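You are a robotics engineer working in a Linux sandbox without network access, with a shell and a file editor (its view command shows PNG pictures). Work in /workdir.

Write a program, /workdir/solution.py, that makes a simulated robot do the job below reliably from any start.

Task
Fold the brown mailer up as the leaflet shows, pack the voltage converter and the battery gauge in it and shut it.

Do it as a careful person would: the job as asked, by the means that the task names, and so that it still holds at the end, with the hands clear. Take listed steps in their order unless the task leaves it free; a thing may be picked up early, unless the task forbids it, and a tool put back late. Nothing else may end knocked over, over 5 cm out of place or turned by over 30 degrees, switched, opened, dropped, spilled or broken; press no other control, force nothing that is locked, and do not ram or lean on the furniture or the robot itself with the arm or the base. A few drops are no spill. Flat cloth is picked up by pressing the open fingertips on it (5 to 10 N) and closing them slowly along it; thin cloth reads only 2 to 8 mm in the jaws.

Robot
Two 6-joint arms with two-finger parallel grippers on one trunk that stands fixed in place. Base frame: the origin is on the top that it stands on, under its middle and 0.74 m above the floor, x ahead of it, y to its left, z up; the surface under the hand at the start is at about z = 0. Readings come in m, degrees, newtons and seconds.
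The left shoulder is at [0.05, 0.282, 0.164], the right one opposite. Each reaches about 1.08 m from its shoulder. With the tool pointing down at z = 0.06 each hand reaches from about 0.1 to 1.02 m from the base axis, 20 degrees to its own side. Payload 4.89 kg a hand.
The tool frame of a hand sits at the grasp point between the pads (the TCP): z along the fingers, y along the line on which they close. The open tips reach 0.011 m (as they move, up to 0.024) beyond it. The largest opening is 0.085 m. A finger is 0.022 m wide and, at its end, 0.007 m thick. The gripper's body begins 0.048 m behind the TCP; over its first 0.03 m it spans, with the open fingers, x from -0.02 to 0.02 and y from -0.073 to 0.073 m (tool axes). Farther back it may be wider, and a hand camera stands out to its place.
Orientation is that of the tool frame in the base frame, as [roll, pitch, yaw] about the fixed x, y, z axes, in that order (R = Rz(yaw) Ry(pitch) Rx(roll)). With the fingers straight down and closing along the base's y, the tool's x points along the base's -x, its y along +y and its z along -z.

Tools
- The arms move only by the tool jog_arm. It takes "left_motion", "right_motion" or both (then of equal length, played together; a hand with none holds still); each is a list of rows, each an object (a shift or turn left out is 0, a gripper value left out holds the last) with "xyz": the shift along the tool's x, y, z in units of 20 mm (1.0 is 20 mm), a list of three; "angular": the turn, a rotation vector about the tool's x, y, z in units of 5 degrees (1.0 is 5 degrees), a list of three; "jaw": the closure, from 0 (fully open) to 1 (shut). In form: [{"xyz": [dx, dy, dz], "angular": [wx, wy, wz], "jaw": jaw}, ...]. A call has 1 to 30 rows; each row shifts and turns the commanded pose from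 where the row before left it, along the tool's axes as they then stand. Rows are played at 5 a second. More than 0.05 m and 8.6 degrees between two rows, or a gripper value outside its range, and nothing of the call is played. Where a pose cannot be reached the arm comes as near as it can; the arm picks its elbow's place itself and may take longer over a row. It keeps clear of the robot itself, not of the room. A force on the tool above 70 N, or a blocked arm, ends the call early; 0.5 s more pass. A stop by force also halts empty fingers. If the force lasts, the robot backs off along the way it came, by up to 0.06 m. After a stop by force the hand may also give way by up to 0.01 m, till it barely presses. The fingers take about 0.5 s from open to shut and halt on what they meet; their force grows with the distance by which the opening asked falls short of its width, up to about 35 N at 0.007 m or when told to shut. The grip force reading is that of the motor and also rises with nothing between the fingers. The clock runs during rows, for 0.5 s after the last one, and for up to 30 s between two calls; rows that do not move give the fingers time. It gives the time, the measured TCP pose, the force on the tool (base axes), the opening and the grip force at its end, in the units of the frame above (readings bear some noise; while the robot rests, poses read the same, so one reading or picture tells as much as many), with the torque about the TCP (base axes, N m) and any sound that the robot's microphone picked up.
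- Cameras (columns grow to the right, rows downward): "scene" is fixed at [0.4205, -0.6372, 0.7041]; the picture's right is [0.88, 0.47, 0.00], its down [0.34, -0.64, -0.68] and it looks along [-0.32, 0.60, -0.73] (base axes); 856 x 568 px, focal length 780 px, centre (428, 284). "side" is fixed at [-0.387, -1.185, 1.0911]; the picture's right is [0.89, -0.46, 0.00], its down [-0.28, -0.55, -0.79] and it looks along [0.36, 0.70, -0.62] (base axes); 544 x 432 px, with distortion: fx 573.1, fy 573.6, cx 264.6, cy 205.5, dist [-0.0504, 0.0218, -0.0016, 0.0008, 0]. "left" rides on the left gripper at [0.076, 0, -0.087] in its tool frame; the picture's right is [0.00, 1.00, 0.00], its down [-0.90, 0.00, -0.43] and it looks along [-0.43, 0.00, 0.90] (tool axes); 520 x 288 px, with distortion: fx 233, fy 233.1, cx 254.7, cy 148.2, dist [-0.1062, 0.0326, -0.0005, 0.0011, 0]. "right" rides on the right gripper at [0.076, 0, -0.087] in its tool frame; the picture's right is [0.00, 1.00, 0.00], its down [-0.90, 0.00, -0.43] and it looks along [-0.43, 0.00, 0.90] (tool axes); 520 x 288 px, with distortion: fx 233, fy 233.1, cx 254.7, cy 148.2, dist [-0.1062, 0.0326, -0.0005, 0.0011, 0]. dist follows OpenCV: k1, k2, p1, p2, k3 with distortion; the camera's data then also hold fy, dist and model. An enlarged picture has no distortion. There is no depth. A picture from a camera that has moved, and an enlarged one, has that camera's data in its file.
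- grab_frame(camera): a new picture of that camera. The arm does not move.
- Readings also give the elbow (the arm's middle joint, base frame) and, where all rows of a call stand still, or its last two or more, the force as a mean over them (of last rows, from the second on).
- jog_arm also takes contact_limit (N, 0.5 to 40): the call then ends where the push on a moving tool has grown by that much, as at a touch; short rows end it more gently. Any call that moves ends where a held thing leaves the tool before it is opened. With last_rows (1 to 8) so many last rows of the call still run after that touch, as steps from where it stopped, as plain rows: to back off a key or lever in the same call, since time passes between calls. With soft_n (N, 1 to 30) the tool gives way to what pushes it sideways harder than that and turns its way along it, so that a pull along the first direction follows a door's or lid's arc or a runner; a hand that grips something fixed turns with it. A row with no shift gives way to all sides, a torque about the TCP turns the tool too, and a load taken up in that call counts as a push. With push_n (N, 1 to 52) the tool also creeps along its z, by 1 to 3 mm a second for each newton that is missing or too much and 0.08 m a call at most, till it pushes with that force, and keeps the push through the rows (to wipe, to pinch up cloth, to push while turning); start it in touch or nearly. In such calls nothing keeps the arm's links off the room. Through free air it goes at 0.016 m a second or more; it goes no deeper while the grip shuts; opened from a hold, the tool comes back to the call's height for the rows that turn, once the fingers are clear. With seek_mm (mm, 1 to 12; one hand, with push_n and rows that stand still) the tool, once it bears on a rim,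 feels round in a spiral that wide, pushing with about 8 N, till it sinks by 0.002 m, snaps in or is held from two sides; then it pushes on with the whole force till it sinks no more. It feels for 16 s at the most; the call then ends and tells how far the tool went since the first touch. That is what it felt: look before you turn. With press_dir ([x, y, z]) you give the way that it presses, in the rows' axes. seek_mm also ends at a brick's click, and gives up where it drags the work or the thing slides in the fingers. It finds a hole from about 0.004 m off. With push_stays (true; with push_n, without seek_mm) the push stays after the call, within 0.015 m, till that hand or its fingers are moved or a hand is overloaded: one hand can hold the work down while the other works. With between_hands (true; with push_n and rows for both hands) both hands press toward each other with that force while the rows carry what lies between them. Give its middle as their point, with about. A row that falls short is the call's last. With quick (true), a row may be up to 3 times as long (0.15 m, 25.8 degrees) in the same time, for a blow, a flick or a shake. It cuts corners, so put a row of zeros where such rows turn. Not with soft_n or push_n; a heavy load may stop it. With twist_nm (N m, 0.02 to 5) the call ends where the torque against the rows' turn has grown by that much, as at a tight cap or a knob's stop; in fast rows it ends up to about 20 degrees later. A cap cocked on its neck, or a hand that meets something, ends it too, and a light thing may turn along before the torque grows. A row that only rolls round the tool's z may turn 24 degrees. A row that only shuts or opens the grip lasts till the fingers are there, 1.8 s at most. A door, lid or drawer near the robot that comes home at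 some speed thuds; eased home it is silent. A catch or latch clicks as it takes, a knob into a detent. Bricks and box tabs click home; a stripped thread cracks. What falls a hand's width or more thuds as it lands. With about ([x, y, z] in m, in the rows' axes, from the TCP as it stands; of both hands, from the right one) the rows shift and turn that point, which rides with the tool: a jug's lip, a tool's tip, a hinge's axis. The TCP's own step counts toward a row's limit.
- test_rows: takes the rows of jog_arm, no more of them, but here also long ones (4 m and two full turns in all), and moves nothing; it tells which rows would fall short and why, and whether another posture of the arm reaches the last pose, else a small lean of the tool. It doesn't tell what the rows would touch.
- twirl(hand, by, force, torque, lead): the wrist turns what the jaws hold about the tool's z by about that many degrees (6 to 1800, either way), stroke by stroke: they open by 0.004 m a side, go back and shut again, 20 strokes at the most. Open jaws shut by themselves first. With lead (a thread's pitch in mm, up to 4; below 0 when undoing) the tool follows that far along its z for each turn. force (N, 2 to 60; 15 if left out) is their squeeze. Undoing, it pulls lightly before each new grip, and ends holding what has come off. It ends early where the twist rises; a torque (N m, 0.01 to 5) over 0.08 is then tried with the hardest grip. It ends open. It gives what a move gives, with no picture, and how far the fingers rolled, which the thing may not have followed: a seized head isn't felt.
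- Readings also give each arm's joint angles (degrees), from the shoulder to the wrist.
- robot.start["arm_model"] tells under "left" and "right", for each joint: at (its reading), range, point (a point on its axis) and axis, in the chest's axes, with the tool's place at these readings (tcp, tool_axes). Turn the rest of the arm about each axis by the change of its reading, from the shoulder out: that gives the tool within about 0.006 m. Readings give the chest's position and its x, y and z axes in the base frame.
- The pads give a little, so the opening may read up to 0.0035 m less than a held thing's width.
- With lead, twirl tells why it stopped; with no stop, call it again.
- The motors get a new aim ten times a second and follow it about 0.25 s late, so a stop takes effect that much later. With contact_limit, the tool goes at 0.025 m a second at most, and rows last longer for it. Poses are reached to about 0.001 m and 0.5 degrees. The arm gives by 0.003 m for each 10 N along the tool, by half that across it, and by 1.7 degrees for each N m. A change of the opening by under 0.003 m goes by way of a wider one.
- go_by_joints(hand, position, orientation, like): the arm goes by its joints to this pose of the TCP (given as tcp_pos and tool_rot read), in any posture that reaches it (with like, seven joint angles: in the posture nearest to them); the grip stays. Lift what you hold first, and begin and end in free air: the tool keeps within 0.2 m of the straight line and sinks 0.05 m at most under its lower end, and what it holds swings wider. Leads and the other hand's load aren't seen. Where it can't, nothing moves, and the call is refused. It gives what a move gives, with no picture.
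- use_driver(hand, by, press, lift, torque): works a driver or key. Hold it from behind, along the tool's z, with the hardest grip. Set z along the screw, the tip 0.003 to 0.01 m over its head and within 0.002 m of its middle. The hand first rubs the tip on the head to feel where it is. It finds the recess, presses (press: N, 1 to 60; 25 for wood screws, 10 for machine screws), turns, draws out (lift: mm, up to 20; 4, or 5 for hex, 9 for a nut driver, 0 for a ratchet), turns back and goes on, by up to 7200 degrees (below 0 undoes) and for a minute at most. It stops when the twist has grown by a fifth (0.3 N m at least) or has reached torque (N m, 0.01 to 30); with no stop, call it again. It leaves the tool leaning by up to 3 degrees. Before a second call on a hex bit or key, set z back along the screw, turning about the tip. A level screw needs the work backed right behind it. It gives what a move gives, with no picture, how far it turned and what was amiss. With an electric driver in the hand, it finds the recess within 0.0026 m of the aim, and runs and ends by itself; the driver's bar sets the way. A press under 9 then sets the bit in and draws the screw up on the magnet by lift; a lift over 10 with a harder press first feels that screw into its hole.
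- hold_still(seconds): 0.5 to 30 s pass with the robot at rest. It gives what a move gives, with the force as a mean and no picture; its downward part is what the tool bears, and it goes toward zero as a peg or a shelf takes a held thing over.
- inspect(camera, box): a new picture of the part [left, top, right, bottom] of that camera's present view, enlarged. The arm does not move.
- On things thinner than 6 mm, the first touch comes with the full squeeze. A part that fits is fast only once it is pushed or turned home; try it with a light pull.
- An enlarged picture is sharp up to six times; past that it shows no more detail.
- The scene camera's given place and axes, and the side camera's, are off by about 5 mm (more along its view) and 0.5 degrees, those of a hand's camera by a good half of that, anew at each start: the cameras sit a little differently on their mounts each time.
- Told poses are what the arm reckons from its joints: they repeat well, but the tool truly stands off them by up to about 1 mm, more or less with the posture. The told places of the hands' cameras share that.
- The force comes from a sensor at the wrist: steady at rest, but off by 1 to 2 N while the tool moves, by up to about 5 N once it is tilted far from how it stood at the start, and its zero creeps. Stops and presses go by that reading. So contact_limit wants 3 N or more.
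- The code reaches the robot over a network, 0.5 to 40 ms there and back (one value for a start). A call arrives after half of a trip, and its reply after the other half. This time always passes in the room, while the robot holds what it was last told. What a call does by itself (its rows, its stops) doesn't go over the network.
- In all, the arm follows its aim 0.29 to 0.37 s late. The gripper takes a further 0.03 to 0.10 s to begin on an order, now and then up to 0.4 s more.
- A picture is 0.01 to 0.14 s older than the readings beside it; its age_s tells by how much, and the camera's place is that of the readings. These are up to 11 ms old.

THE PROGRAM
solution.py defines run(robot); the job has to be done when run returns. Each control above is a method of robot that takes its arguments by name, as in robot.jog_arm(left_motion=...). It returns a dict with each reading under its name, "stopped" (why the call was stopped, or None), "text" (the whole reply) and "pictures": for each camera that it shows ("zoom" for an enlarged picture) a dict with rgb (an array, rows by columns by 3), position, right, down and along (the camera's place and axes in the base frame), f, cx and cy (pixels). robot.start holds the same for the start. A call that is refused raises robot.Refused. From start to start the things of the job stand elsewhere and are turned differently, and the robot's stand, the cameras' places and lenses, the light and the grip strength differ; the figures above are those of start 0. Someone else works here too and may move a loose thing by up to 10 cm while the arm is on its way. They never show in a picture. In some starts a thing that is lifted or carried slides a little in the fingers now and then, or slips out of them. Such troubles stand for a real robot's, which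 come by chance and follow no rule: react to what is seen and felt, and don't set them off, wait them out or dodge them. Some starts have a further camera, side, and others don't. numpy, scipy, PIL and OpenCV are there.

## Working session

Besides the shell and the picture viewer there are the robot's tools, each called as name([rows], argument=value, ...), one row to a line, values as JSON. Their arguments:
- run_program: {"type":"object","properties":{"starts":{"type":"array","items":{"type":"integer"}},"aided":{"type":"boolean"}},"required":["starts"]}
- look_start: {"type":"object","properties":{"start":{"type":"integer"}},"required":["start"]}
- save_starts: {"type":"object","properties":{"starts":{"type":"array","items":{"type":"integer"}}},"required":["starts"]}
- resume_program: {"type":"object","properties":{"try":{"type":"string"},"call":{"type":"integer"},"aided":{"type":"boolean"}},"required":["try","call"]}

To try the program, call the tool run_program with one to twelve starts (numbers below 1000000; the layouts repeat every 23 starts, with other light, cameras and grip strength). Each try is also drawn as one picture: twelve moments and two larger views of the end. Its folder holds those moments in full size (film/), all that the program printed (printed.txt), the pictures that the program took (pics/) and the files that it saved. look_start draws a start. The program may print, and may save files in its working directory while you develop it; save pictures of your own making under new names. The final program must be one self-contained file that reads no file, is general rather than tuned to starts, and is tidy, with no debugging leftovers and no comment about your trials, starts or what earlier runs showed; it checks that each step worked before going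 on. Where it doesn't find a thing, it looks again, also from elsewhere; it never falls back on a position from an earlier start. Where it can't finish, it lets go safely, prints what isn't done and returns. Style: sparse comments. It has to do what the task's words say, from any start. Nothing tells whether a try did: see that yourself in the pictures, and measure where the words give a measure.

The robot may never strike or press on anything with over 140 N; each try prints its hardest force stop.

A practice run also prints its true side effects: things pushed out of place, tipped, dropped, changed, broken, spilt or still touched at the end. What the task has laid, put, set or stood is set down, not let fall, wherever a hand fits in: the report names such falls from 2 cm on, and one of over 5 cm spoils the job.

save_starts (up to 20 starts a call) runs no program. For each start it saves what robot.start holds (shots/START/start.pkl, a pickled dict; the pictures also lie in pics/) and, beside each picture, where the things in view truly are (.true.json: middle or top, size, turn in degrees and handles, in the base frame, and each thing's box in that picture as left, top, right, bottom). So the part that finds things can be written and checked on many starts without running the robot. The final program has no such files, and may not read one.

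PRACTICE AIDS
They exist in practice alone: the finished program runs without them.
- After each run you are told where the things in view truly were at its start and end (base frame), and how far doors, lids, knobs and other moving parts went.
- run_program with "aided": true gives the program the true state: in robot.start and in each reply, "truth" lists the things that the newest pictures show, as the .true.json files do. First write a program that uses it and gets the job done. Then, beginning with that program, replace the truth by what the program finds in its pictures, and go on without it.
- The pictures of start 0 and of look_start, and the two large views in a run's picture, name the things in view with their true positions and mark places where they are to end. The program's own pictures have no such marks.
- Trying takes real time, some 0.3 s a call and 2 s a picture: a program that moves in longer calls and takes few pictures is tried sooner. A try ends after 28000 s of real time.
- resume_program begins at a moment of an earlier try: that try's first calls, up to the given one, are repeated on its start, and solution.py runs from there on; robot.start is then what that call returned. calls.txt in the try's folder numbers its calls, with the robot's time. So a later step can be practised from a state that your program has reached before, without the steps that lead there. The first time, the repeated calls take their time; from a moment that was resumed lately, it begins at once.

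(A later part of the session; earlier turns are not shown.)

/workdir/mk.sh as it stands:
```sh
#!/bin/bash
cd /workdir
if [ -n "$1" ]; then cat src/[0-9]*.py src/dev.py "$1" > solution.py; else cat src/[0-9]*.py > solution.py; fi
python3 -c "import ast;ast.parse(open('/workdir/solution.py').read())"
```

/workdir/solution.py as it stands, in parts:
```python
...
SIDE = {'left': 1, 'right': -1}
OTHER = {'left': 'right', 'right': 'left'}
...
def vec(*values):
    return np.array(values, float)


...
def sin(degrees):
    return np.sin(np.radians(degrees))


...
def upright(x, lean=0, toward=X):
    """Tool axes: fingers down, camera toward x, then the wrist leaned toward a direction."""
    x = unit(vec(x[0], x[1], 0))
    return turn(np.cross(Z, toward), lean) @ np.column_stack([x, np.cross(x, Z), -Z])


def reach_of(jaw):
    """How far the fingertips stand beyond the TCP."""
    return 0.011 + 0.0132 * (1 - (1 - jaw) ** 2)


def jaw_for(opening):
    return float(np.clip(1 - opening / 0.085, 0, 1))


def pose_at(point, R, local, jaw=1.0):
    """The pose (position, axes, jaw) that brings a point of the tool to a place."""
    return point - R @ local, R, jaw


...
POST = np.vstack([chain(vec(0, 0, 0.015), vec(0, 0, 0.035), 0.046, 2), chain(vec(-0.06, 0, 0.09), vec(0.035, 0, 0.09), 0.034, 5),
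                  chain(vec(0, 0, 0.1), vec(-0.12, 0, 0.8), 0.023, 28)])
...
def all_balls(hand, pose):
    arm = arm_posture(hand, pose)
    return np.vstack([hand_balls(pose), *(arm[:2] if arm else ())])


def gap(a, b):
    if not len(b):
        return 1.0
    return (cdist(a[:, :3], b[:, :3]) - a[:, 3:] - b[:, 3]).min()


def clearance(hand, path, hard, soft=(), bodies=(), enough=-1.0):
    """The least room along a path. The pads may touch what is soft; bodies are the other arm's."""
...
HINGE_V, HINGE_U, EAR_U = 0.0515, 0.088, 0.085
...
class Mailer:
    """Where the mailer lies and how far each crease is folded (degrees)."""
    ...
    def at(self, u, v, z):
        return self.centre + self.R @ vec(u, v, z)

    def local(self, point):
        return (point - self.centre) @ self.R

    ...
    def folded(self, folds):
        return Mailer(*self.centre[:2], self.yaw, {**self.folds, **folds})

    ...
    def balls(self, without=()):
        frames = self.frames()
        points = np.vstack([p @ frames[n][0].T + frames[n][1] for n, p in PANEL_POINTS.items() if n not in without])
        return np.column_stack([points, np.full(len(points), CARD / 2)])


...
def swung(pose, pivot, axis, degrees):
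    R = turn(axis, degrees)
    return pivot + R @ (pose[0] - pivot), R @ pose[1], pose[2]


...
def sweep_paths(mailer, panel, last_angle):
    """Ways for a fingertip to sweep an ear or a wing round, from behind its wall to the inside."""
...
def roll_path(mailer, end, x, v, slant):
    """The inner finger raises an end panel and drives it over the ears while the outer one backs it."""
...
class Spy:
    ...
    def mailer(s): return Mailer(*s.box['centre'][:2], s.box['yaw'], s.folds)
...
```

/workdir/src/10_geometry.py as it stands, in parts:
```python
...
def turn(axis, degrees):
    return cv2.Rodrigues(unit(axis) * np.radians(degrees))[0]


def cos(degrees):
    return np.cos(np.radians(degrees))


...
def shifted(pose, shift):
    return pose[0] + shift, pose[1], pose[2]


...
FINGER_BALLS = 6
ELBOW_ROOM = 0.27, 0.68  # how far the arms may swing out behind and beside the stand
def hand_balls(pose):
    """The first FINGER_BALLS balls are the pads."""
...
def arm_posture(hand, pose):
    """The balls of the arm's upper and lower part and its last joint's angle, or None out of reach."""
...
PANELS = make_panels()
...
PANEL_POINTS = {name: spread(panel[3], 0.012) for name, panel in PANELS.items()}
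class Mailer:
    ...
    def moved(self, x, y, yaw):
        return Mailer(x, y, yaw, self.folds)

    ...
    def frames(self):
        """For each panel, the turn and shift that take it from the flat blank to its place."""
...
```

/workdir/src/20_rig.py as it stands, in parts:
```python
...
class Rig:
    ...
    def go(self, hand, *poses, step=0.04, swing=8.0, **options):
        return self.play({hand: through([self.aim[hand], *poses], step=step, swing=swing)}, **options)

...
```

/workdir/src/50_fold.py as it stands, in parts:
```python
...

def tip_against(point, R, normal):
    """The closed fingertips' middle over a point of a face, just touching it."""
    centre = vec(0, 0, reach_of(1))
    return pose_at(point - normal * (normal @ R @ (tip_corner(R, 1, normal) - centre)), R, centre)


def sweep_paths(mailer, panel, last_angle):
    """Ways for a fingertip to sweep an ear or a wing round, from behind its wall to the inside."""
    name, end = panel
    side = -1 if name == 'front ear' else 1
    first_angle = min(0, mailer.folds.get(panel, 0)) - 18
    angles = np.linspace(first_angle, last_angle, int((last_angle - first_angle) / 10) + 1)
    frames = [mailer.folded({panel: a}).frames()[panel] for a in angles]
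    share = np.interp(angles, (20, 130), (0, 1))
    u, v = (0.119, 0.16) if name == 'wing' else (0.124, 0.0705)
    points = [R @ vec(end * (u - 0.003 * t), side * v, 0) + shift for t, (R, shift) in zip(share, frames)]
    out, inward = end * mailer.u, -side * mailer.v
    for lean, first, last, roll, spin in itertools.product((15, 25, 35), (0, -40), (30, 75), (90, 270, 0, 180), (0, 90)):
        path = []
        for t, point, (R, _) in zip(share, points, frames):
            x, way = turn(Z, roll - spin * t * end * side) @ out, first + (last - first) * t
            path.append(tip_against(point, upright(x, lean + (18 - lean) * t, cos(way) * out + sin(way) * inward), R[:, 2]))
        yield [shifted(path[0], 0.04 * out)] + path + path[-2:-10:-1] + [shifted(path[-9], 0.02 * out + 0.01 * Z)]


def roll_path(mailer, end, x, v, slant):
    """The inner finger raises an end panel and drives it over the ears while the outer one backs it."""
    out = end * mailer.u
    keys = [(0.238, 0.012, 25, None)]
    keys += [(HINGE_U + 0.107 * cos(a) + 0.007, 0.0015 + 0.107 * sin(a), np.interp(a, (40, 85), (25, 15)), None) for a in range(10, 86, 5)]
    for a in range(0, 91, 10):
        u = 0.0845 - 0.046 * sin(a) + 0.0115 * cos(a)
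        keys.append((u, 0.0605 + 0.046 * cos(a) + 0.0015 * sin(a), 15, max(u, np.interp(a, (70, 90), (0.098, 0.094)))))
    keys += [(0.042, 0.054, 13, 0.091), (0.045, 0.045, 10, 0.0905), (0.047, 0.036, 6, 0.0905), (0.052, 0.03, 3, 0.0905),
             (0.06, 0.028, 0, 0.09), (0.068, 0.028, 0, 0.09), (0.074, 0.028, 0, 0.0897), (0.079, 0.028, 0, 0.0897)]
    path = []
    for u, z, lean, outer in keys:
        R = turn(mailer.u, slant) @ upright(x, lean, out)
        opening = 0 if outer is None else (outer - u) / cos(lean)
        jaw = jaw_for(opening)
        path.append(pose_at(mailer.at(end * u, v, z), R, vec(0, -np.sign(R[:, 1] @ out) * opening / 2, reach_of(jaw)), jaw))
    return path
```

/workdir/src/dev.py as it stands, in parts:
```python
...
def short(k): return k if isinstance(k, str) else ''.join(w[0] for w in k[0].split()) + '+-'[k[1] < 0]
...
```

```bash
cd /workdir; cat > t.py <<'E'
import sys,time
exec(open('/workdir/solution.py').read())
def pick(hand, options, mailer, touched, bodies=(), enough=0.012, room=np.zeros((0,4))):
    whole, card = np.vstack([room, mailer.balls()]), mailer.balls(without=touched)
    best = -1.0, None
    for path in options:
        r = min(enough, clearance(hand, path[:1], whole))
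        if r > best[0]:
            r = min(r, clearance(hand, path[::max(1, len(path) // 10)] + path[-1:], room, card, bodies, best[0]))
        if r > best[0] + 0.001: best = r, path
        if best[0] >= enough - .001: break
    return best
def plan(m, hand, end):
    holder = OTHER[hand]
    along = Z
    grips=[[pose_at(m.at(-0.035*end,-HINGE_V,.0255)+back*Z, upright(x*m.u,lean,-end*m.u), vec(0,0,.024), jaw_for(.03)) for back in (.05,0)] for lean in (15,8,0,-8) for x in (-end,end)]
    grips=[g+[swung(g[1], m.at(-end*HINGE_U,0,0), -end*m.v, 12)] for g in grips]
    r0,g = pick(holder, grips, m, ['front'])
    if r0<0: return [r0]
    bodies = all_balls(holder,(*g[1][:2],1))
    mm=m.folded({('front ear',end):82,('back ear',end):82})
    r1,_=pick(hand,[roll_path(m,end,x,v,s) for v,s in ((-0.005, 0), (-0.008, 8), (-0.01, 14)) for x in (-m.v,m.v)],mm,[(n,end) for n in ('outer','top','inner','front ear','back ear')],bodies)
    if r1<0: return [r0,r1]
    r2,_=pick(hand,sweep_paths(m,('back ear',end),145),m,[('back ear',end)],bodies,.005)
    m=m.folded({('back ear',end):82})
    r3,_=pick(hand,sweep_paths(m,('front ear',end),145),m,[('front ear',end)],bodies,.005)
    return [r0,r1,r2,r3]
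hand=sys.argv[1]; 
for yaw in map(int,sys.argv[2:]):
    print('yaw',yaw)
    for x in (.18,.22,.26,.30):
        row=[]
        for y in (-.2,-.15,-.1,-.05,0,.05,.1):
            end=int(np.sign(sin(yaw+.01))*SIDE[hand])
            m=Mailer(x,y,yaw,{'front':89,'back':90,('back ear',end):-33, ('back ear',-end):90,('front ear',-end):90,('outer',-end):90,('top',-end):90,('inner',-end):90})
            r=plan(m,hand,end); k=int(np.argmin(r))
            row.append('%s%4d'%('grbf'[k],max(-99,r[k]*1000))+('*' if gap(m.balls(),POST)<.01 else ' '))
        print(x,' '.join(row),flush=True)
E
(time python3 t.py right 90 115 135 155 > /tmp/a.txt) 2>&1 | grep real & python3 t.py right -90 -115 -135 -70 > /tmp/b.txt; wait; cat /tmp/a.txt /tmp/b.txt
```

```text
real	0m43.822s
yaw 90
0.18 r -99  r -99  r -99  r -99  r -99  r -99  r -99 
0.22 r -15  r -18  r -99  r -99  r -99  r -99  f  -9 
0.26 r -15  r -15  r -15  r -15  r -15  r -15  r -15 
0.3 r  -7  r  -7  r -15  r -15  r -15  r -15  r  -7 
yaw 115
0.18 b -99  r -15  r  -7  r  -7  r  -7  r  -7  r  -7 
0.22 b -99  r  -7  r  -7  r  -7  r  -7  r  -7  r  -7 
0.26 f -99  b -99  r  -7  r  -7  r  -7  r  -7  r  -7 
0.3 f  -9  f  -9  r  -7  r  -7  r  -7  r  -7  r  -7 
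yaw 135
0.18 f -99  f -99  f  -9  r  -7* r  -7  r  -7  r  -7 
0.22 f  -9  f  -9  f  -9  f  -9  r  -7  r  -7  r  -7 
0.26 f  -9  f  -9  f  -9  f  -9  r  -7  r  -7  r  -7 
0.3 f  -9  f  -9  f  -9  f  -9  f  -9  r  -7  r  -7 
yaw 155
0.18 f  -9  r  -2  r  -2  f  -9  f  -9* f  -9  r  -2 
0.22 f  -9  f  -9  r  -2  f  -9  f  -9  f  -9  r  -2 
0.26 f  -9  f  -9  f  -9  f  -9  f  -9  f  -9  f  -9 
0.3 f  -9  f  -9  f  -9  f  -9  f  -9  f  -9  f  -9 
yaw -90
0.18 r -99  r -99  r -99  r -99  r -99  r -99  r -99 
0.22 r -99  r -99  r -99  r -99  r -99  r -99  r -99 
0.26 r -99  r -99  r -99  r -99  r -99  r -99  r -99 
0.3 r  -2  r -99  r -99  r -99  r -99  r -99  r  -2 
yaw -115
0.18 r -99  r -99  r -99  r -99  r -99  r -99  r -99 
0.22 r -99  r -99  r -99  r -99  r -99  r -99  r -99 
0.26 r -99  r -99  r -99  r -99  r -99  r -99  r -99 
0.3 r -99  r -99  r -99  r -99  r -99  r -99  r -99 
yaw -135
0.18 r -99  r -99  r -99  r -99  r -99  r -15* r -17*
0.22 r -99  r -99  r -99  r -99  r -99  r -15  r  -7*
0.26 r -99  r -99  r -99  r -99  r -99  r -99  r -15 
0.3 r -99  r -99  r -99  r -99  r -99  r -99  r -15 
yaw -70
0.18 r -99  r -99  r -99  r -99  g  -4  r  -2  r  -2 
0.22 r -99  r  -2  r  -2  r  -2  r  -2  r  -2  r  -2 
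0.26 r  -2  r  -2  f -99  f -99  f  -9  f  -9  f  -9 
0.3 r  -2  f -11  f  -9  f  -9  f  -9  f  -9  f  -9 
```

```bash
cd /workdir; cat >> src/dev.py <<'E'

def why(hand, path, hard, mailer, touched=(), bodies=()):
    fr = mailer.frames(); worst = []
    for k, pose in enumerate(path):
        arm = arm_posture(hand, pose)
        if arm is None: worst.append((-1, k, 'reach')); continue
        own = hand_balls(pose); moving = np.vstack([own, arm[1]]); whole = np.vstack([moving, arm[0]])
        x, y, z, r = whole[FINGER_BALLS:].T
        terms = {'self': gap(own, arm[0]), 'post': gap(whole, POST), 'room': gap(moving, hard), 'other': gap(whole, bodies) - .005, 'table': (z - r).min() + .005,
                 'behind': (x - r).min() + ELBOW_ROOM[0], 'beside': ELBOW_ROOM[1] - (abs(y) + r).max()}
        for n, p in PANEL_POINTS.items():
            if n not in touched:
                b = np.column_stack([p @ fr[n][0].T + fr[n][1], np.full(len(p), .0015)])
                d = (cdist(moving[FINGER_BALLS:, :3], b[:, :3]) - moving[FINGER_BALLS:, 3:] - .0015).min(1)
                terms['%s/%d' % (short(n), d.argmin() + FINGER_BALLS)] = d.min()
        n = min(terms, key=terms.get); worst.append((round(terms[n] * 1000), k, n))
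    return sorted(worst)[:3]
E
./mk.sh e.py; python3 - <<'E'
src=open('/workdir/t.py').read()
exec(src[:src.index("hand=sys.argv")])
end=-1;hand='right'
m=Mailer(.26,-.05,135,{'front':89,'back':90,('back ear',end):82,('front ear',end):82, ('back ear',-end):90,('front ear',-end):90,('outer',-end):90,('top',-end):90,('inner',-end):90})
E0=np.zeros((0,4))
g=pose_at(m.at(-0.035*end,-HINGE_V,.0255), upright(-end*m.u,15,-end*m.u), vec(0,0,.024),1)
bodies=all_balls('left',g)
for v,s in ((-0.005, 0), (-0.008, 8), (-0.01, 14)):
  for x in (-m.v,m.v):
    print(v,s,why(hand,roll_path(m,end,x,v,s),E0,m,[(n,end) for n in ('outer','top','inner','front ear','back ear')],bodies))
m=m.folded({('front ear',end):0})
for k,p in enumerate(list(sweep_paths(m,('front ear',end),145))[:24]):
    print(k,why(hand,p,E0,m,[('front ear',end)],bodies))
E
```

```text
-0.005 0 [(-3, 29, 'w-/18'), (-3, 30, 'w-/18'), (-3, 31, 'w-/18')]
-0.005 0 [(-8, 31, 'flap/21'), (-7, 30, 'lid/21'), (-6, 32, 'lid/21')]
-0.008 8 [(16, 29, 'w-/18'), (17, 28, 'w-/18'), (17, 30, 'lid/18')]
-0.008 8 [(-23, 32, 'lid/20'), (-22, 30, 'lid/20'), (-22, 31, 'flap/20')]
-0.01 14 [(18, 31, 'front/9'), (18, 32, 'front/9'), (18, 33, 'front/9')]
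-0.01 14 [(-16, 30, 'lid/20'), (-15, 31, 'flap/20'), (-15, 32, 'lid/20')]
0 [(-12, 15, 'w-/19'), (-12, 19, 'w-/19'), (-11, 16, 'w-/19')]
1 [(-11, 15, 'w-/12'), (-11, 19, 'w-/12'), (-10, 14, 'w-/12')]
2 [(-15, 17, 'w-/21'), (-10, 15, 'w-/21'), (-10, 16, 'w-/21')]
3 [(-25, 9, 'w-/20'), (-25, 25, 'w-/20'), (-24, 10, 'w-/20')]
4 [(-12, 14, 'w-/12'), (-12, 20, 'w-/12'), (-10, 13, 'w-/12')]
5 [(-15, 17, 'w-/21'), (-10, 16, 'w-/21'), (-10, 18, 'w-/21')]
6 [(-12, 14, 'w-/13'), (-12, 20, 'w-/13'), (-10, 13, 'w-/13')]
7 [(-12, 15, 'w-/19'), (-12, 19, 'w-/19'), (-11, 16, 'w-/19')]
8 [(-23, 17, 'flap/24'), (-21, 16, 'flap/23'), (-21, 18, 'flap/23')]
9 [(-22, 17, 'flap/24'), (-21, 16, 'flap/23'), (-21, 18, 'flap/23')]
10 [(-23, 17, 'flap/24'), (-21, 16, 'flap/23'), (-21, 18, 'flap/23')]
11 [(-24, 7, 'w-/20'), (-23, 8, 'w-/20'), (-22, 13, 'lid/20')]
12 [(-22, 17, 'flap/24'), (-21, 16, 'flap/23'), (-21, 18, 'flap/23')]
13 [(-23, 17, 'flap/24'), (-21, 16, 'flap/23'), (-21, 18, 'flap/23')]
14 [(-22, 17, 'flap/24'), (-21, 16, 'flap/23'), (-21, 18, 'flap/23')]
15 [(-23, 17, 'flap/24'), (-21, 16, 'flap/23'), (-21, 18, 'flap/23')]
16 [(-11, 15, 'w-/19'), (-11, 16, 'w-/19'), (-11, 18, 'w-/19')]
17 [(-10, 15, 'w-/12'), (-10, 16, 'w-/12'), (-10, 18, 'w-/12')]
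18 [(-15, 17, 'w-/21'), (-11, 10, 'w-/20'), (-11, 11, 'w-/20')]
19 [(-10, 10, 'w-/20'), (-10, 11, 'w-/20'), (-10, 15, 'w-/13')]
20 [(-10, 15, 'w-/12'), (-10, 16, 'w-/12'), (-10, 18, 'w-/12')]
21 [(-15, 17, 'w-/21'), (-10, 16, 'w-/21'), (-10, 18, 'w-/21')]
22 [(-10, 15, 'w-/13'), (-10, 16, 'w-/13'), (-10, 18, 'w-/13')]
23 [(-11, 15, 'w-/19'), (-11, 16, 'w-/19'), (-11, 18, 'w-/19')]
```

```bash
cd /workdir; python3 - <<'E'
s=open('src/50_fold.py').read()
old=s[s.index("    for lean, first, last, roll, spin in itertools.product((15, 25, 35)"):s.index("def roll_path")]
new='''    starts = [lean * (cos(way) * out - sin(way) * inward) for lean, way in ((12, 0), (20, 45), (28, 20), (10, 90))]
    ends = [12 * out + 12 * inward, 6 * out, 4 * out + 20 * inward, 25 * out + 12 * inward]
    for last, first, roll, spin in itertools.product(ends, starts, (90, 270, 0, 180), (0, 90)):
        path = []
        for t, point, (R, _) in zip(share, points, frames):
            lean = first + (last - first) * t
            axes = upright(turn(Z, roll - spin * t * end * side) @ out, np.linalg.norm(lean), lean)
            path.append(tip_against(point, axes, R[:, 2]))
        yield [shifted(path[0], 0.03 * out)] + path + path[-2:-10:-1] + [shifted(path[-9], 0.02 * out + 0.01 * Z)]


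def roll_paths(mailer, end):
    for x, v, slant in ((-1, -0.008, 8), (-1, -0.01, 14), (-1, -0.005, 22), (1, -0.003, 29)):
        yield roll_path(mailer, end, x * mailer.v, v, slant)


'''
s=s.replace(old,new)
open('src/50_fold.py','w').write(s)
s=open('t.py').read()
s=s.replace("[roll_path(m,end,x,v,s) for v,s in ((-0.005, 0), (-0.008, 8), (-0.01, 14)) for x in (-m.v,m.v)]","roll_paths(m,end)")
s=s.replace("(-.2,-.15,-.1,-.05,0,.05,.1)","(-.15,-.1,-.05,0,.05,.1,.15)")
open('t.py','w').write(s)
E
./mk.sh e.py; (time python3 t.py right 90 105 120 135 > /tmp/a.txt) 2>&1 | grep real & python3 t.py right -90 -75 -60 -45 > /tmp/b.txt; wait; cat /tmp/a.txt /tmp/b.txt
```

```text
real	1m1.385s
yaw 90
0.18 r -19  r -32  r -99  r -19  b -11  r  -6  r -17 
0.22 b -99  b -99  b -99  b -15  b -11  b  -9  b -11 
0.26 b -99  b -99  b -99  b -15  b -11  b  -9  b  -4 
0.3 b -99  b -99  b -99  b -11  b  -9  b  -4  b  -4 
yaw 105
0.18 b -99  b -99  b -99  b -99  r  -7  r -23  r -23 
0.22 b -99  b -99  b -99  b -99  b -11  r  -7  r -23 
0.26 b -99  b -99  b -99  b -13  b -11  b  -9  r  -7 
0.3 b -99  b -99  b -13  b -13  b -11  b  -4  b  -4 
yaw 120
0.18 b -99  b -99* b -99  b -99  r  -7  r -23  g -99 
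0.22 b -99  b -99  b -99  b -13  r  -7  r  -7  r -23 
0.26 b -99  b -99  b -13  b -13  b  -4  r  -7  r -23 
0.3 b -11  b -13  b -13  b  -4  b  -4  b  -4  r  -7 
yaw 135
0.18 b -99  b -99  b -13* b -13  r  -7  r -23  g -99 
0.22 b -99  b -11  b  -4  b  -4  r  -7  r -23  g -99 
0.26 b  -4  b  -4  b  -4  b  -4  b  -4  r  -7  r -23 
0.3 b  -4  b  -4  b  -4  b  -4  b  -4  r  -7  r  -7 
yaw -90
0.18 r -99  r -99  r -99  r -99  r -99  r -99  g -99 
0.22 r -99  r -99  r -99  r -99  r -99  r -99  g -99 
0.26 r -99  r -99  r -99  r -99  r -99  r -99  r -99 
0.3 r -99  r -99  r -99  r -99  r -99  r -99  b  -9 
yaw -75
0.18 r -99  r -99  r -99  g  -5  r -99  r -99  g -99 
0.22 r -99  r -99  r -99  r -99  r -99  r -99  g -99 
0.26 r -99  r -99  r -99  r -99  r -99  b  -9  r  -8 
0.3 f -99  f -99  b  -9  b  -9  b  -9  b  -9  r  -8 
yaw -60
0.18 r -99  r -99  r  -8  g  -5  b  -9  b  -9  g -99 
0.22 r -99  f -99  f -99  b  -9  b  -9  b  -9  r  -8 
0.26 f -99  b  -4  b  -4  b  -9  b  -9  b  -9  r  -8 
0.3 b  -4  b  -4  b  -4  b  -4  b  -9  b  -9  r  -8 
yaw -45
0.18 r -99  r -23  r -23  r  -8  r  -8  b  -9  r  -8 
0.22 r -99  r -15  r -15  b  -4  b  -4  b  -9  r  -8 
0.26 b  -4  b  -4  b  -4  b  -4  b  -4  b  -4  r  -8 
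0.3 b  -4  b  -4  b  -4  b  -4  b  -4  b  -4  b  -9 
```

```bash
cd /workdir; python3 - <<'E'
src=open('/workdir/t.py').read()
exec(src[:src.index("hand=sys.argv")])
end=-1;hand='right'
E0=np.zeros((0,4))
for pos in ((.26,-.05,135),(.22,.05,120)):
  m=Mailer(*pos,{'front':89,'back':90,('back ear',end):82,('front ear',end):82, ('back ear',-end):90,('front ear',-end):90,('outer',-end):90,('top',-end):90,('inner',-end):90})
  g=pose_at(m.at(-0.035*end,-HINGE_V,.0255), upright(-end*m.u,15,-end*m.u), vec(0,0,.024),1)
  bodies=all_balls('left',g)
  for p in roll_paths(m,end):
    print(why(hand,p,E0,m,[(n,end) for n in ('outer','top','inner','front ear','back ear')],bodies), [ (None if (a:=arm_posture('right',q)) is None else round(a[2])) for q in p[::8]])
m=m.moved(.26,-.05,135).folded({('back ear',end):-33,('front ear',end):0})
g=pose_at(m.at(-0.035*end,-HINGE_V,.0255), upright(-end*m.u,15,-end*m.u), vec(0,0,.024),1)
bodies=all_balls('left',g)
R=[(why(hand,p,E0,m,[('back ear',end)],bodies),k) for k,p in enumerate(sweep_paths(m,('back ear',end),145))]
for r in sorted(R,reverse=True)[:14]: print(r)
E
```

```text
[(16, 29, 'w-/18'), (17, 28, 'w-/18'), (17, 30, 'lid/18')] [136, 143, 156, 160, 168]
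[(18, 31, 'front/9'), (18, 32, 'front/9'), (18, 33, 'front/9')] [140, 146, 158, 162, 169]
[(15, 31, 'front/9'), (15, 33, 'front/9'), (15, 34, 'front/9')] [144, 150, 160, 163, 170]
[(11, 31, 'front/8'), (11, 32, 'front/8'), (11, 33, 'front/8')] [-32, -27, -18, -15, -9]
[(-1, 11, 'reach'), (-1, 12, 'reach'), (-1, 13, 'reach')] [157, 167, None, None, -165]
[(-1, 10, 'reach'), (-1, 11, 'reach'), (-1, 12, 'reach')] [159, 168, None, None, -167]
[(-1, 9, 'reach'), (-1, 10, 'reach'), (-1, 11, 'reach')] [161, 170, None, None, -168]
[(11, 31, 'front/8'), (11, 32, 'front/8'), (11, 33, 'front/8')] [-17, -9, 2, 6, 11]
([(-6, 1, 'w-/12'), (-5, 18, 'w-/20'), (-5, 19, 'w-/20')], 119)
([(-6, 1, 'w-/12'), (-6, 18, 'w-/20'), (-6, 19, 'w-/20')], 23)
([(-7, 4, 'w-/12'), (-5, 19, 'w-/20'), (-5, 21, 'w-/20')], 111)
([(-7, 4, 'w-/12'), (-6, 19, 'w-/20'), (-6, 21, 'w-/20')], 15)
([(-8, 20, 'flap/22'), (-6, 1, 'w-/12'), (-4, 19, 'lid/22')], 55)
([(-9, 12, 'w-/18'), (-9, 13, 'w-/18'), (-9, 27, 'w-/18')], 117)
([(-11, 13, 'w-/15'), (-11, 27, 'w-/15'), (-8, 12, 'w-/22')], 47)
([(-12, 9, 'w-/11'), (-12, 15, 'w-/18'), (-12, 25, 'w-/18')], 16)
([(-12, 9, 'w-/10'), (-11, 10, 'w-/12'), (-6, 8, 'w-/12')], 18)
([(-13, 11, 'w-/18'), (-11, 10, 'w-/18'), (-9, 12, 'w-/18')], 85)
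([(-13, 9, 'w-/13'), (-10, 10, 'w-/13'), (-6, 8, 'w-/13')], 112)
([(-13, 9, 'w-/12'), (-10, 10, 'w-/12'), (-6, 8, 'w-/12')], 114)
([(-13, 9, 'w-/11'), (-9, 10, 'w-/13'), (-8, 13, 'w-/18')], 80)
([(-14, 12, 'w-/18'), (-14, 28, 'w-/18'), (-13, 11, 'w-/18')], 21)
```

```bash
cd /workdir; cat > t2.py <<'E'
exec(open('/workdir/solution.py').read())
def path_of(mailer, panel, last_angle, l0, l1, a0, a1, roll, spin):
    name, end = panel
    side = -1 if name == 'front ear' else 1
    first_angle = min(0, mailer.folds.get(panel, 0)) - 18
    angles = np.linspace(first_angle, last_angle, int((last_angle - first_angle) / 10) + 1)
    key=(id(mailer),panel)
    if key not in cache: cache[key]=[mailer.folded({panel: a}).frames()[panel] for a in angles]
    frames=cache[key]
    share = np.interp(angles, (a0, a1), (0, 1))
    u, v = (0.119, 0.16) if name == 'wing' else (0.124, 0.0705)
    out, inward = end * mailer.u, -side * mailer.v
    path=[]
    for t,(R,shift) in zip(share,frames):
        point=R @ vec(end * (u - 0.003 * t), side * v, 0) + shift
        l=np.array(l0)*(1-t)+np.array(l1)*t; lean=l[0]*out+l[1]*inward
        path.append(tip_against(point, upright(turn(Z, roll*end*side - spin * t * end * side) @ out, np.linalg.norm(lean), lean), R[:, 2]))
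    return path
cache={}
end=-1
ms=[Mailer(.26,-.05,135,{'front':89,'back':b,('back ear',end):-33}) for b in (86,94)]
m=ms[0]
g=pose_at(m.at(-0.035*end,-HINGE_V,.0255), upright(-end*m.u,15,-end*m.u), vec(0,0,.024),1)
bodies=all_balls('left',g)
cards=[m.balls(without=[('back ear',end)]) for m in ms]
cards=[c[m.local(c[:,:3])[:,0]<0] for c in cards]
for roll,spin in itertools.product((0,90,180,270),(0,90)):
    res=[]
    for l0,l1,(a0,a1) in itertools.product([(20,0),(28,0),(35,0),(28,-12),(42,0)],[(5,20),(15,20),(5,28),(20,10),(15,30)],[(20,130),(60,145),(30,100)]):
        r=1
        for m,c in zip(ms,cards):
            for pose in path_of(m,('back ear',end),145,l0,l1,a0,a1,roll,spin):
                b=hand_balls(pose)
                r=min(r,gap(b[FINGER_BALLS:],c),gap(b,bodies)-.005)
        res.append((round(r*1000),l0,l1,a0,a1))
    res.sort(reverse=True); print(roll,spin,res[:4])
    print('    mild',[r for r in res if r[1][0]<=28][:3])
E
time python3 t2.py
```

```text
0 0 [(-8, (42, 0), (15, 30), 60, 145), (-8, (42, 0), (15, 20), 30, 100), (-9, (42, 0), (15, 30), 20, 130), (-9, (42, 0), (5, 28), 20, 130)]
    mild [(-9, (28, 0), (15, 30), 20, 130), (-11, (28, 0), (5, 28), 20, 130), (-12, (28, 0), (15, 20), 30, 100)]
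0 90 [(12, (42, 0), (15, 30), 60, 145), (11, (42, 0), (15, 30), 30, 100), (11, (42, 0), (15, 30), 20, 130), (9, (42, 0), (5, 28), 60, 145)]
    mild [(-7, (28, 0), (15, 30), 60, 145), (-7, (28, 0), (15, 30), 30, 100), (-7, (28, 0), (15, 30), 20, 130)]
90 0 [(-6, (42, 0), (20, 10), 60, 145), (-8, (35, 0), (20, 10), 60, 145), (-9, (42, 0), (20, 10), 30, 100), (-9, (42, 0), (20, 10), 20, 130)]
    mild [(-14, (28, -12), (15, 30), 20, 130), (-14, (28, -12), (15, 20), 20, 130), (-15, (28, 0), (20, 10), 60, 145)]
90 90 [(-5, (42, 0), (5, 28), 60, 145), (-8, (42, 0), (15, 30), 60, 145), (-8, (42, 0), (15, 20), 60, 145), (-8, (42, 0), (5, 20), 60, 145)]
    mild [(-14, (28, -12), (5, 28), 30, 100), (-14, (28, -12), (5, 28), 20, 130), (-15, (28, 0), (15, 30), 60, 145)]
180 0 [(-8, (42, 0), (15, 30), 60, 145), (-8, (42, 0), (15, 20), 30, 100), (-9, (42, 0), (15, 30), 20, 130), (-9, (35, 0), (15, 30), 20, 130)]
    mild [(-9, (28, 0), (15, 30), 20, 130), (-12, (28, 0), (15, 20), 30, 100), (-12, (28, -12), (15, 30), 20, 130)]
180 90 [(-9, (42, 0), (20, 10), 30, 100), (-9, (42, 0), (20, 10), 20, 130), (-9, (42, 0), (15, 30), 30, 100), (-9, (42, 0), (15, 30), 20, 130)]
    mild [(-9, (28, 0), (20, 10), 30, 100), (-9, (28, 0), (15, 30), 30, 100), (-9, (28, -12), (20, 10), 30, 100)]
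270 0 [(2, (42, 0), (15, 30), 60, 145), (2, (42, 0), (5, 28), 60, 145), (1, (42, 0), (15, 30), 30, 100), (-1, (42, 0), (15, 30), 20, 130)]
    mild [(-14, (28, -12), (15, 30), 20, 130), (-14, (28, -12), (15, 20), 20, 130), (-14, (28, -12), (5, 28), 20, 130)]
270 90 [(-8, (42, 0), (15, 30), 60, 145), (-8, (42, 0), (15, 20), 60, 145), (-8, (35, 0), (15, 30), 60, 145), (-8, (35, 0), (15, 20), 60, 145)]
    mild [(-15, (28, 0), (15, 30), 60, 145), (-15, (28, 0), (15, 30), 30, 100), (-15, (28, 0), (15, 30), 20, 130)]
real	0m8.991s
user	0m9.051s
sys	0m0.076s
```

```bash
cd /workdir; cat > t2.py <<'E'
exec(open('/workdir/solution.py').read())
def finger_against(point, R, normal, toward, jaw):
    centre = vec(0, np.sign(toward @ R[:, 1]) * (0.0425 * (1 - jaw) + 0.0035), reach_of(jaw))
    depth = abs(normal @ R[:, 0]) * 0.011 + abs(normal @ R[:, 1]) * 0.0035
    return pose_at(point - depth * normal, R, centre, jaw)
def path_of(mailer, panel, last_angle, l0, l1, a0, a1, x, jaw, h):
    name, end = panel
    side = -1 if name == 'front ear' else 1
    first_angle = min(0, mailer.folds.get(panel, 0)) - 18
    angles = np.linspace(first_angle, last_angle, int((last_angle - first_angle) / 10) + 1)
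    key=(id(mailer),panel)
    if key not in cache: cache[key]=[mailer.folded({panel: a}).frames()[panel] for a in angles]
    frames=cache[key]
    share = np.interp(angles, (a0, a1), (0, 1))
    u, v = (0.119, 0.16) if name == 'wing' else (0.124, 0.0515+h)
    out, front = end * mailer.u, -mailer.v
    path=[]
    for t,(R,shift) in zip(share,frames):
        point=R @ vec(end * (u - 0.003 * t), side * v, 0) + shift
        l=np.array(l0)*(1-t)+np.array(l1)*t
        path.append(finger_against(point, turn(mailer.u,l[1])@upright(x*mailer.v, l[0], out), R[:, 2], -out, jaw))
    return path
cache={}
end=-1
for panel,angle in ((('back ear',end),-33),(('front ear',end),0),(('wing',end),0)):
  done={} if panel[0]!='wing' else {(n,e):90 for n in ('outer','top','inner','front ear','back ear') for e in (1,-1)}
  if panel[0]=='front ear': done={('back ear',end):82}
  ms=[Mailer(.26,-.05,135,{'front':89,'back':b,panel:angle,**done}) for b in (86,94)]
  m=ms[0]
  g=pose_at(m.at(-0.035*end,-HINGE_V,.0255), upright(-end*m.u,15,-end*m.u), vec(0,0,.024),1)
  bodies=all_balls('left',g)
  cards=[m.balls(without=[panel]) for m in ms]
  cards=[c[m.local(c[:,:3])[:,0]<0] for c in cards]
  print(panel)
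  for x,jaw in itertools.product((-1,1),(0,.3,1)):
    res=[]
    for l0,l1,(a0,a1),h in itertools.product([(0,0),(10,0),(16,0),(22,0),(16,-10),(16,10)],[(0,0),(0,15),(0,25),(10,15),(10,25),(10,35),(16,30)],[(20,130),(0,80)],(.025,.037)):
        r=1
        for m,c in zip(ms,cards):
            for pose in path_of(m,panel,145,l0,l1,a0,a1,x,jaw,h):
                b=hand_balls(pose)
                r=min(r,gap(b[FINGER_BALLS:],c),gap(b,bodies)-.005,(b[:6,2]-b[:6,3]).min()-.003)
            if r<-.01: break
        res.append((round(r*1000),l0,l1,a0,a1,h))
    res.sort(reverse=True); print(x,jaw,res[:3])
E
time python3 t2.py
```

```text
('back ear', -1)
-1 0 [(-3, (22, 0), (16, 30), 20, 130, 0.037), (-3, (22, 0), (10, 35), 20, 130, 0.037), (-3, (22, 0), (10, 25), 20, 130, 0.037)]
-1 0.3 [(-9, (22, 0), (16, 30), 20, 130, 0.037), (-9, (22, 0), (16, 30), 20, 130, 0.025), (-9, (22, 0), (16, 30), 0, 80, 0.025)]
-1 1 [(-12, (16, -10), (16, 30), 0, 80, 0.037), (-12, (16, -10), (16, 30), 0, 80, 0.025), (-13, (16, 0), (16, 30), 0, 80, 0.037)]
1 0 [(-3, (22, 0), (10, 35), 20, 130, 0.037), (-3, (22, 0), (10, 25), 20, 130, 0.037), (-4, (22, 0), (16, 30), 20, 130, 0.037)]
1 0.3 [(-9, (22, 0), (16, 30), 20, 130, 0.037), (-9, (22, 0), (10, 35), 20, 130, 0.037), (-9, (22, 0), (10, 35), 20, 130, 0.025)]
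1 1 [(-12, (16, -10), (16, 30), 0, 80, 0.037), (-12, (16, -10), (16, 30), 0, 80, 0.025), (-13, (16, 0), (16, 30), 0, 80, 0.037)]
('front ear', -1)
-1 0 [(11, (16, 0), (10, 15), 20, 130, 0.037), (11, (16, 0), (10, 15), 0, 80, 0.037), (11, (10, 0), (10, 15), 20, 130, 0.037)]
-1 0.3 [(11, (22, 0), (10, 15), 20, 130, 0.037), (11, (22, 0), (10, 15), 0, 80, 0.037), (11, (16, 10), (10, 15), 20, 130, 0.037)]
-1 1 [(11, (22, 0), (10, 15), 20, 130, 0.037), (11, (22, 0), (10, 15), 0, 80, 0.037), (11, (16, 10), (10, 15), 20, 130, 0.037)]
1 0 [(4, (16, 10), (10, 25), 20, 130, 0.037), (4, (16, 10), (10, 25), 0, 80, 0.037), (4, (16, 10), (0, 25), 20, 130, 0.037)]
1 0.3 [(4, (22, 0), (10, 25), 20, 130, 0.037), (4, (22, 0), (10, 25), 0, 80, 0.037), (4, (22, 0), (0, 25), 20, 130, 0.037)]
1 1 [(4, (22, 0), (10, 25), 20, 130, 0.037), (4, (22, 0), (10, 25), 0, 80, 0.037), (4, (22, 0), (0, 25), 0, 80, 0.037)]
('wing', -1)
-1 0 [(33, (22, 0), (10, 35), 20, 130, 0.037), (33, (22, 0), (10, 35), 20, 130, 0.025), (33, (22, 0), (10, 35), 0, 80, 0.037)]
-1 0.3 [(31, (22, 0), (16, 30), 20, 130, 0.037), (31, (22, 0), (16, 30), 20, 130, 0.025), (31, (22, 0), (16, 30), 0, 80, 0.037)]
-1 1 [(20, (22, 0), (16, 30), 20, 130, 0.037), (20, (22, 0), (16, 30), 20, 130, 0.025), (20, (22, 0), (16, 30), 0, 80, 0.037)]
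1 0 [(32, (22, 0), (16, 30), 20, 130, 0.037), (32, (22, 0), (16, 30), 20, 130, 0.025), (32, (22, 0), (16, 30), 0, 80, 0.037)]
1 0.3 [(30, (22, 0), (16, 30), 20, 130, 0.037), (30, (22, 0), (16, 30), 20, 130, 0.025), (30, (22, 0), (16, 30), 0, 80, 0.037)]
1 1 [(20, (22, 0), (16, 30), 20, 130, 0.037), (20, (22, 0), (16, 30), 20, 130, 0.025), (20, (22, 0), (16, 30), 0, 80, 0.037)]
real	0m15.478s
user	0m15.507s
sys	0m0.116s
```

```bash
cd /workdir; python3 - <<'E'
s=open('src/50_fold.py').read()
a=s.index("def tip_against"); b=s.index("def roll_paths")
s=s[:a]+'''def finger_against(point, R, normal, toward, jaw):
    """A fingertip's side just touching a face; of open jaws, the finger that lies toward a direction."""
    y, thick = (0, 0.007) if jaw == 1 else (np.sign(toward @ R[:, 1]) * (0.0425 * (1 - jaw) + 0.0035), 0.0035)
    depth = abs(normal @ R[:, 0]) * 0.011 + abs(normal @ R[:, 1]) * thick
    return pose_at(point - depth * normal, R, vec(0, y, reach_of(jaw)), jaw)


# jaw, turn of the hand at the start and the end, lean outward and to the front at the start and the end, height
SWEEPS = {'front ear': [(1, (90, 90), (14, 0), (8, 14), 0.03), (1, (270, 270), (14, 10), (5, 28), 0.03), (1, (0, 90), (14, 0), (8, 14), 0.03)],
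          'back ear': [(1, (0, 90), (42, 0), (15, 30), 0.022), (1, (270, 270), (42, 0), (10, 32), 0.022),
                       (0, (90, 90), (23, 0), (10, 28), 0.038), (0, (270, 270), (23, 0), (10, 35), 0.038)],
          'wing': [(jaw, (roll, roll), (lean, 0), (8, 28), 0.108) for jaw, lean in ((0, 12), (1, 20)) for roll in (90, 270)]}


def sweep_paths(mailer, panel, last_angle):
    """Ways for a fingertip to sweep an ear or a wing round, from behind its wall to the inside, and to let it go."""
    name, end = panel
    side, out = -1 if name == 'front ear' else 1, end * mailer.u
    first_angle = min(0, mailer.folds.get(panel, 0)) - 20
    angles = np.linspace(first_angle, last_angle, int((last_angle - first_angle) / 10) + 1)
    frames = [mailer.folded({panel: a}).frames()[panel] for a in angles]
    for jaw, rolls, first, last, height in SWEEPS[name]:
        path = []
        for t, (R, shift) in zip(np.interp(angles, (40, 135), (0, 1)), frames):
            roll, lean, slant = vec(rolls[0], *first) * (1 - t) + vec(rolls[1], *last) * t
            axes = turn(mailer.u, slant) @ upright(cos(roll) * out - sin(roll) * mailer.v, lean, out)
            point = R @ vec(end * (PANELS[panel][1] + 0.04 - 0.003 * t), side * (HINGE_V + height), 0) + shift
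            path.append(finger_against(point, axes, R[:, 2], -out, jaw))
        yield [shifted(path[0], 0.008 * (out + side * mailer.v))] + path + path[-2:-10:-1] + [shifted(path[-9], 0.015 * out + 0.01 * Z)]


'''+s[b:]
open('src/50_fold.py','w').write(s)
s=open('t.py').read()
s=s.replace("for lean in (15,8,0,-8)","for lean in (15,8,0)")
s=s.replace("            row.append('%s%4d'%('grbf'[k],max(-99,r[k]*1000))","            row.append('%s%4d'%('grbf'[k],max(-99,r[k]*1000))")
open('t.py','w').write(s)
E
./mk.sh e.py; (time python3 t.py right 90 105 120 135 150 > /tmp/a.txt) 2>&1 | grep real & python3 t.py right -90 -75 -60 -45 -30 > /tmp/b.txt; wait; paste /tmp/a.txt /tmp/b.txt | expand -t 60
```

```text
real	0m11.233s
yaw 90                                                      yaw -90
0.18 r -19  r -32  r -99  r -19  b -99  r  -6  g -99        0.18 r -99  r -99  g  -1  r -99  r -99  g -99  g -99 
0.22 b -99  b -99  b -99  b -99  b -99  b -99  b   0        0.22 r -99  r -99  r -99  r -99  r -99  g -99  g -99 
0.26 b -99  b -99  b -99  b -99  b -99  b   0  b   0        0.26 r -99  r -99  r -99  r -99  r -99  r -99  g -99 
0.3 b -99  b -99  b -99  b -99  b -99  b   0  b   0         0.3 r -99  r -99  r -99  r -99  r -99  r -99  b   0 
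yaw 105                                                     yaw -75
0.18 b -99  b -99  b -99  b -99  r  -7  g -99  g -99        0.18 r -99  r -99  g  -4  g  -7  r -99  g -99  g -99 
0.22 b -99  b -99  b -99  b -99  b -99  r  -7  g -99        0.22 r -99  r -99  r -99  r -99  r -99  g -99  g -99 
0.26 b -99  b -99  b -99  b -99  b -99  b   0  r  -7        0.26 r -99  r -99  r -99  r -99  r -99  b   0  g -99 
0.3 b -99  b -99  b -99  b -99  b   0  b   0  b   0         0.3 b -99  b -99  b -99  b   0  b   0  b   0  g -99 
yaw 120                                                     yaw -60
0.18 b -99  b -99* b -99  b -99  r  -7  g -99  g -99        0.18 r -99  r -99  b -99  g -11  b   0  b   0  g -99 
0.22 b -99  b -99  b -99  b -99  r  -7  r  -7  g -99        0.22 r -99  b -99  b -99  b -99  b   0  f   0  g -99 
0.26 b  -4  b  -4  b   0  b   0  b   0  r  -7  g -99        0.26 b -99  b -99  b -99  b   0  b   0  f   0  g -99 
0.3 b   0  b   0  b   0  b   0  b   0  b   0  r  -7         0.3 b -99  b -99  b   0  b   0  b   0  f   0  g -99 
yaw 135                                                     yaw -45
0.18 b  -4  b  -4  b   0* b   0  r  -7  g -99  g -99        0.18 r -99  r -23  r -23  g  -1  g  -4  f   0  g -99 
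0.22 b   0  b   0  b   0  b   0  r  -7  g -99  g -99        0.22 r -99  r -15  r -15  b   0  b   0  f   0  g -99 
0.26 b   0  b   0  b   0  b   0  b   0  r  -7  g -99        0.26 b -99  b -99  b   0  b   0  b   0  f   0  g -99 
0.3 b   0  b   0  b   0  b   0  b   0  r  -7  r  -7         0.3 b   0  b   0  b   0  b   0  b   0  b   0  f   0 
yaw 150                                                     yaw -30
0.18 r -15  r -15  b   0* b   0* b   0  g -99  g -99        0.18 r -99  b -99  r -23  r -23  g   0  b   0  f   0 
0.22 b   0  b   0  b   0  b   0  b   0  g -99  g -99        0.22 r -11  b   0  r -15  r -15  b   0  b   0  b   0 
0.26 b   0  b   0  b   0  b   0  b   0  b   0  g -99        0.26 b   0  b   0  r -15  b   0  b   0  b   0  b   0 
0.3 b   0  b   0  b   0  b   0  b   0  b   0  g -99         0.3 b   0  b   0  b   0  b   0  b   0  b   0  b   0 
```

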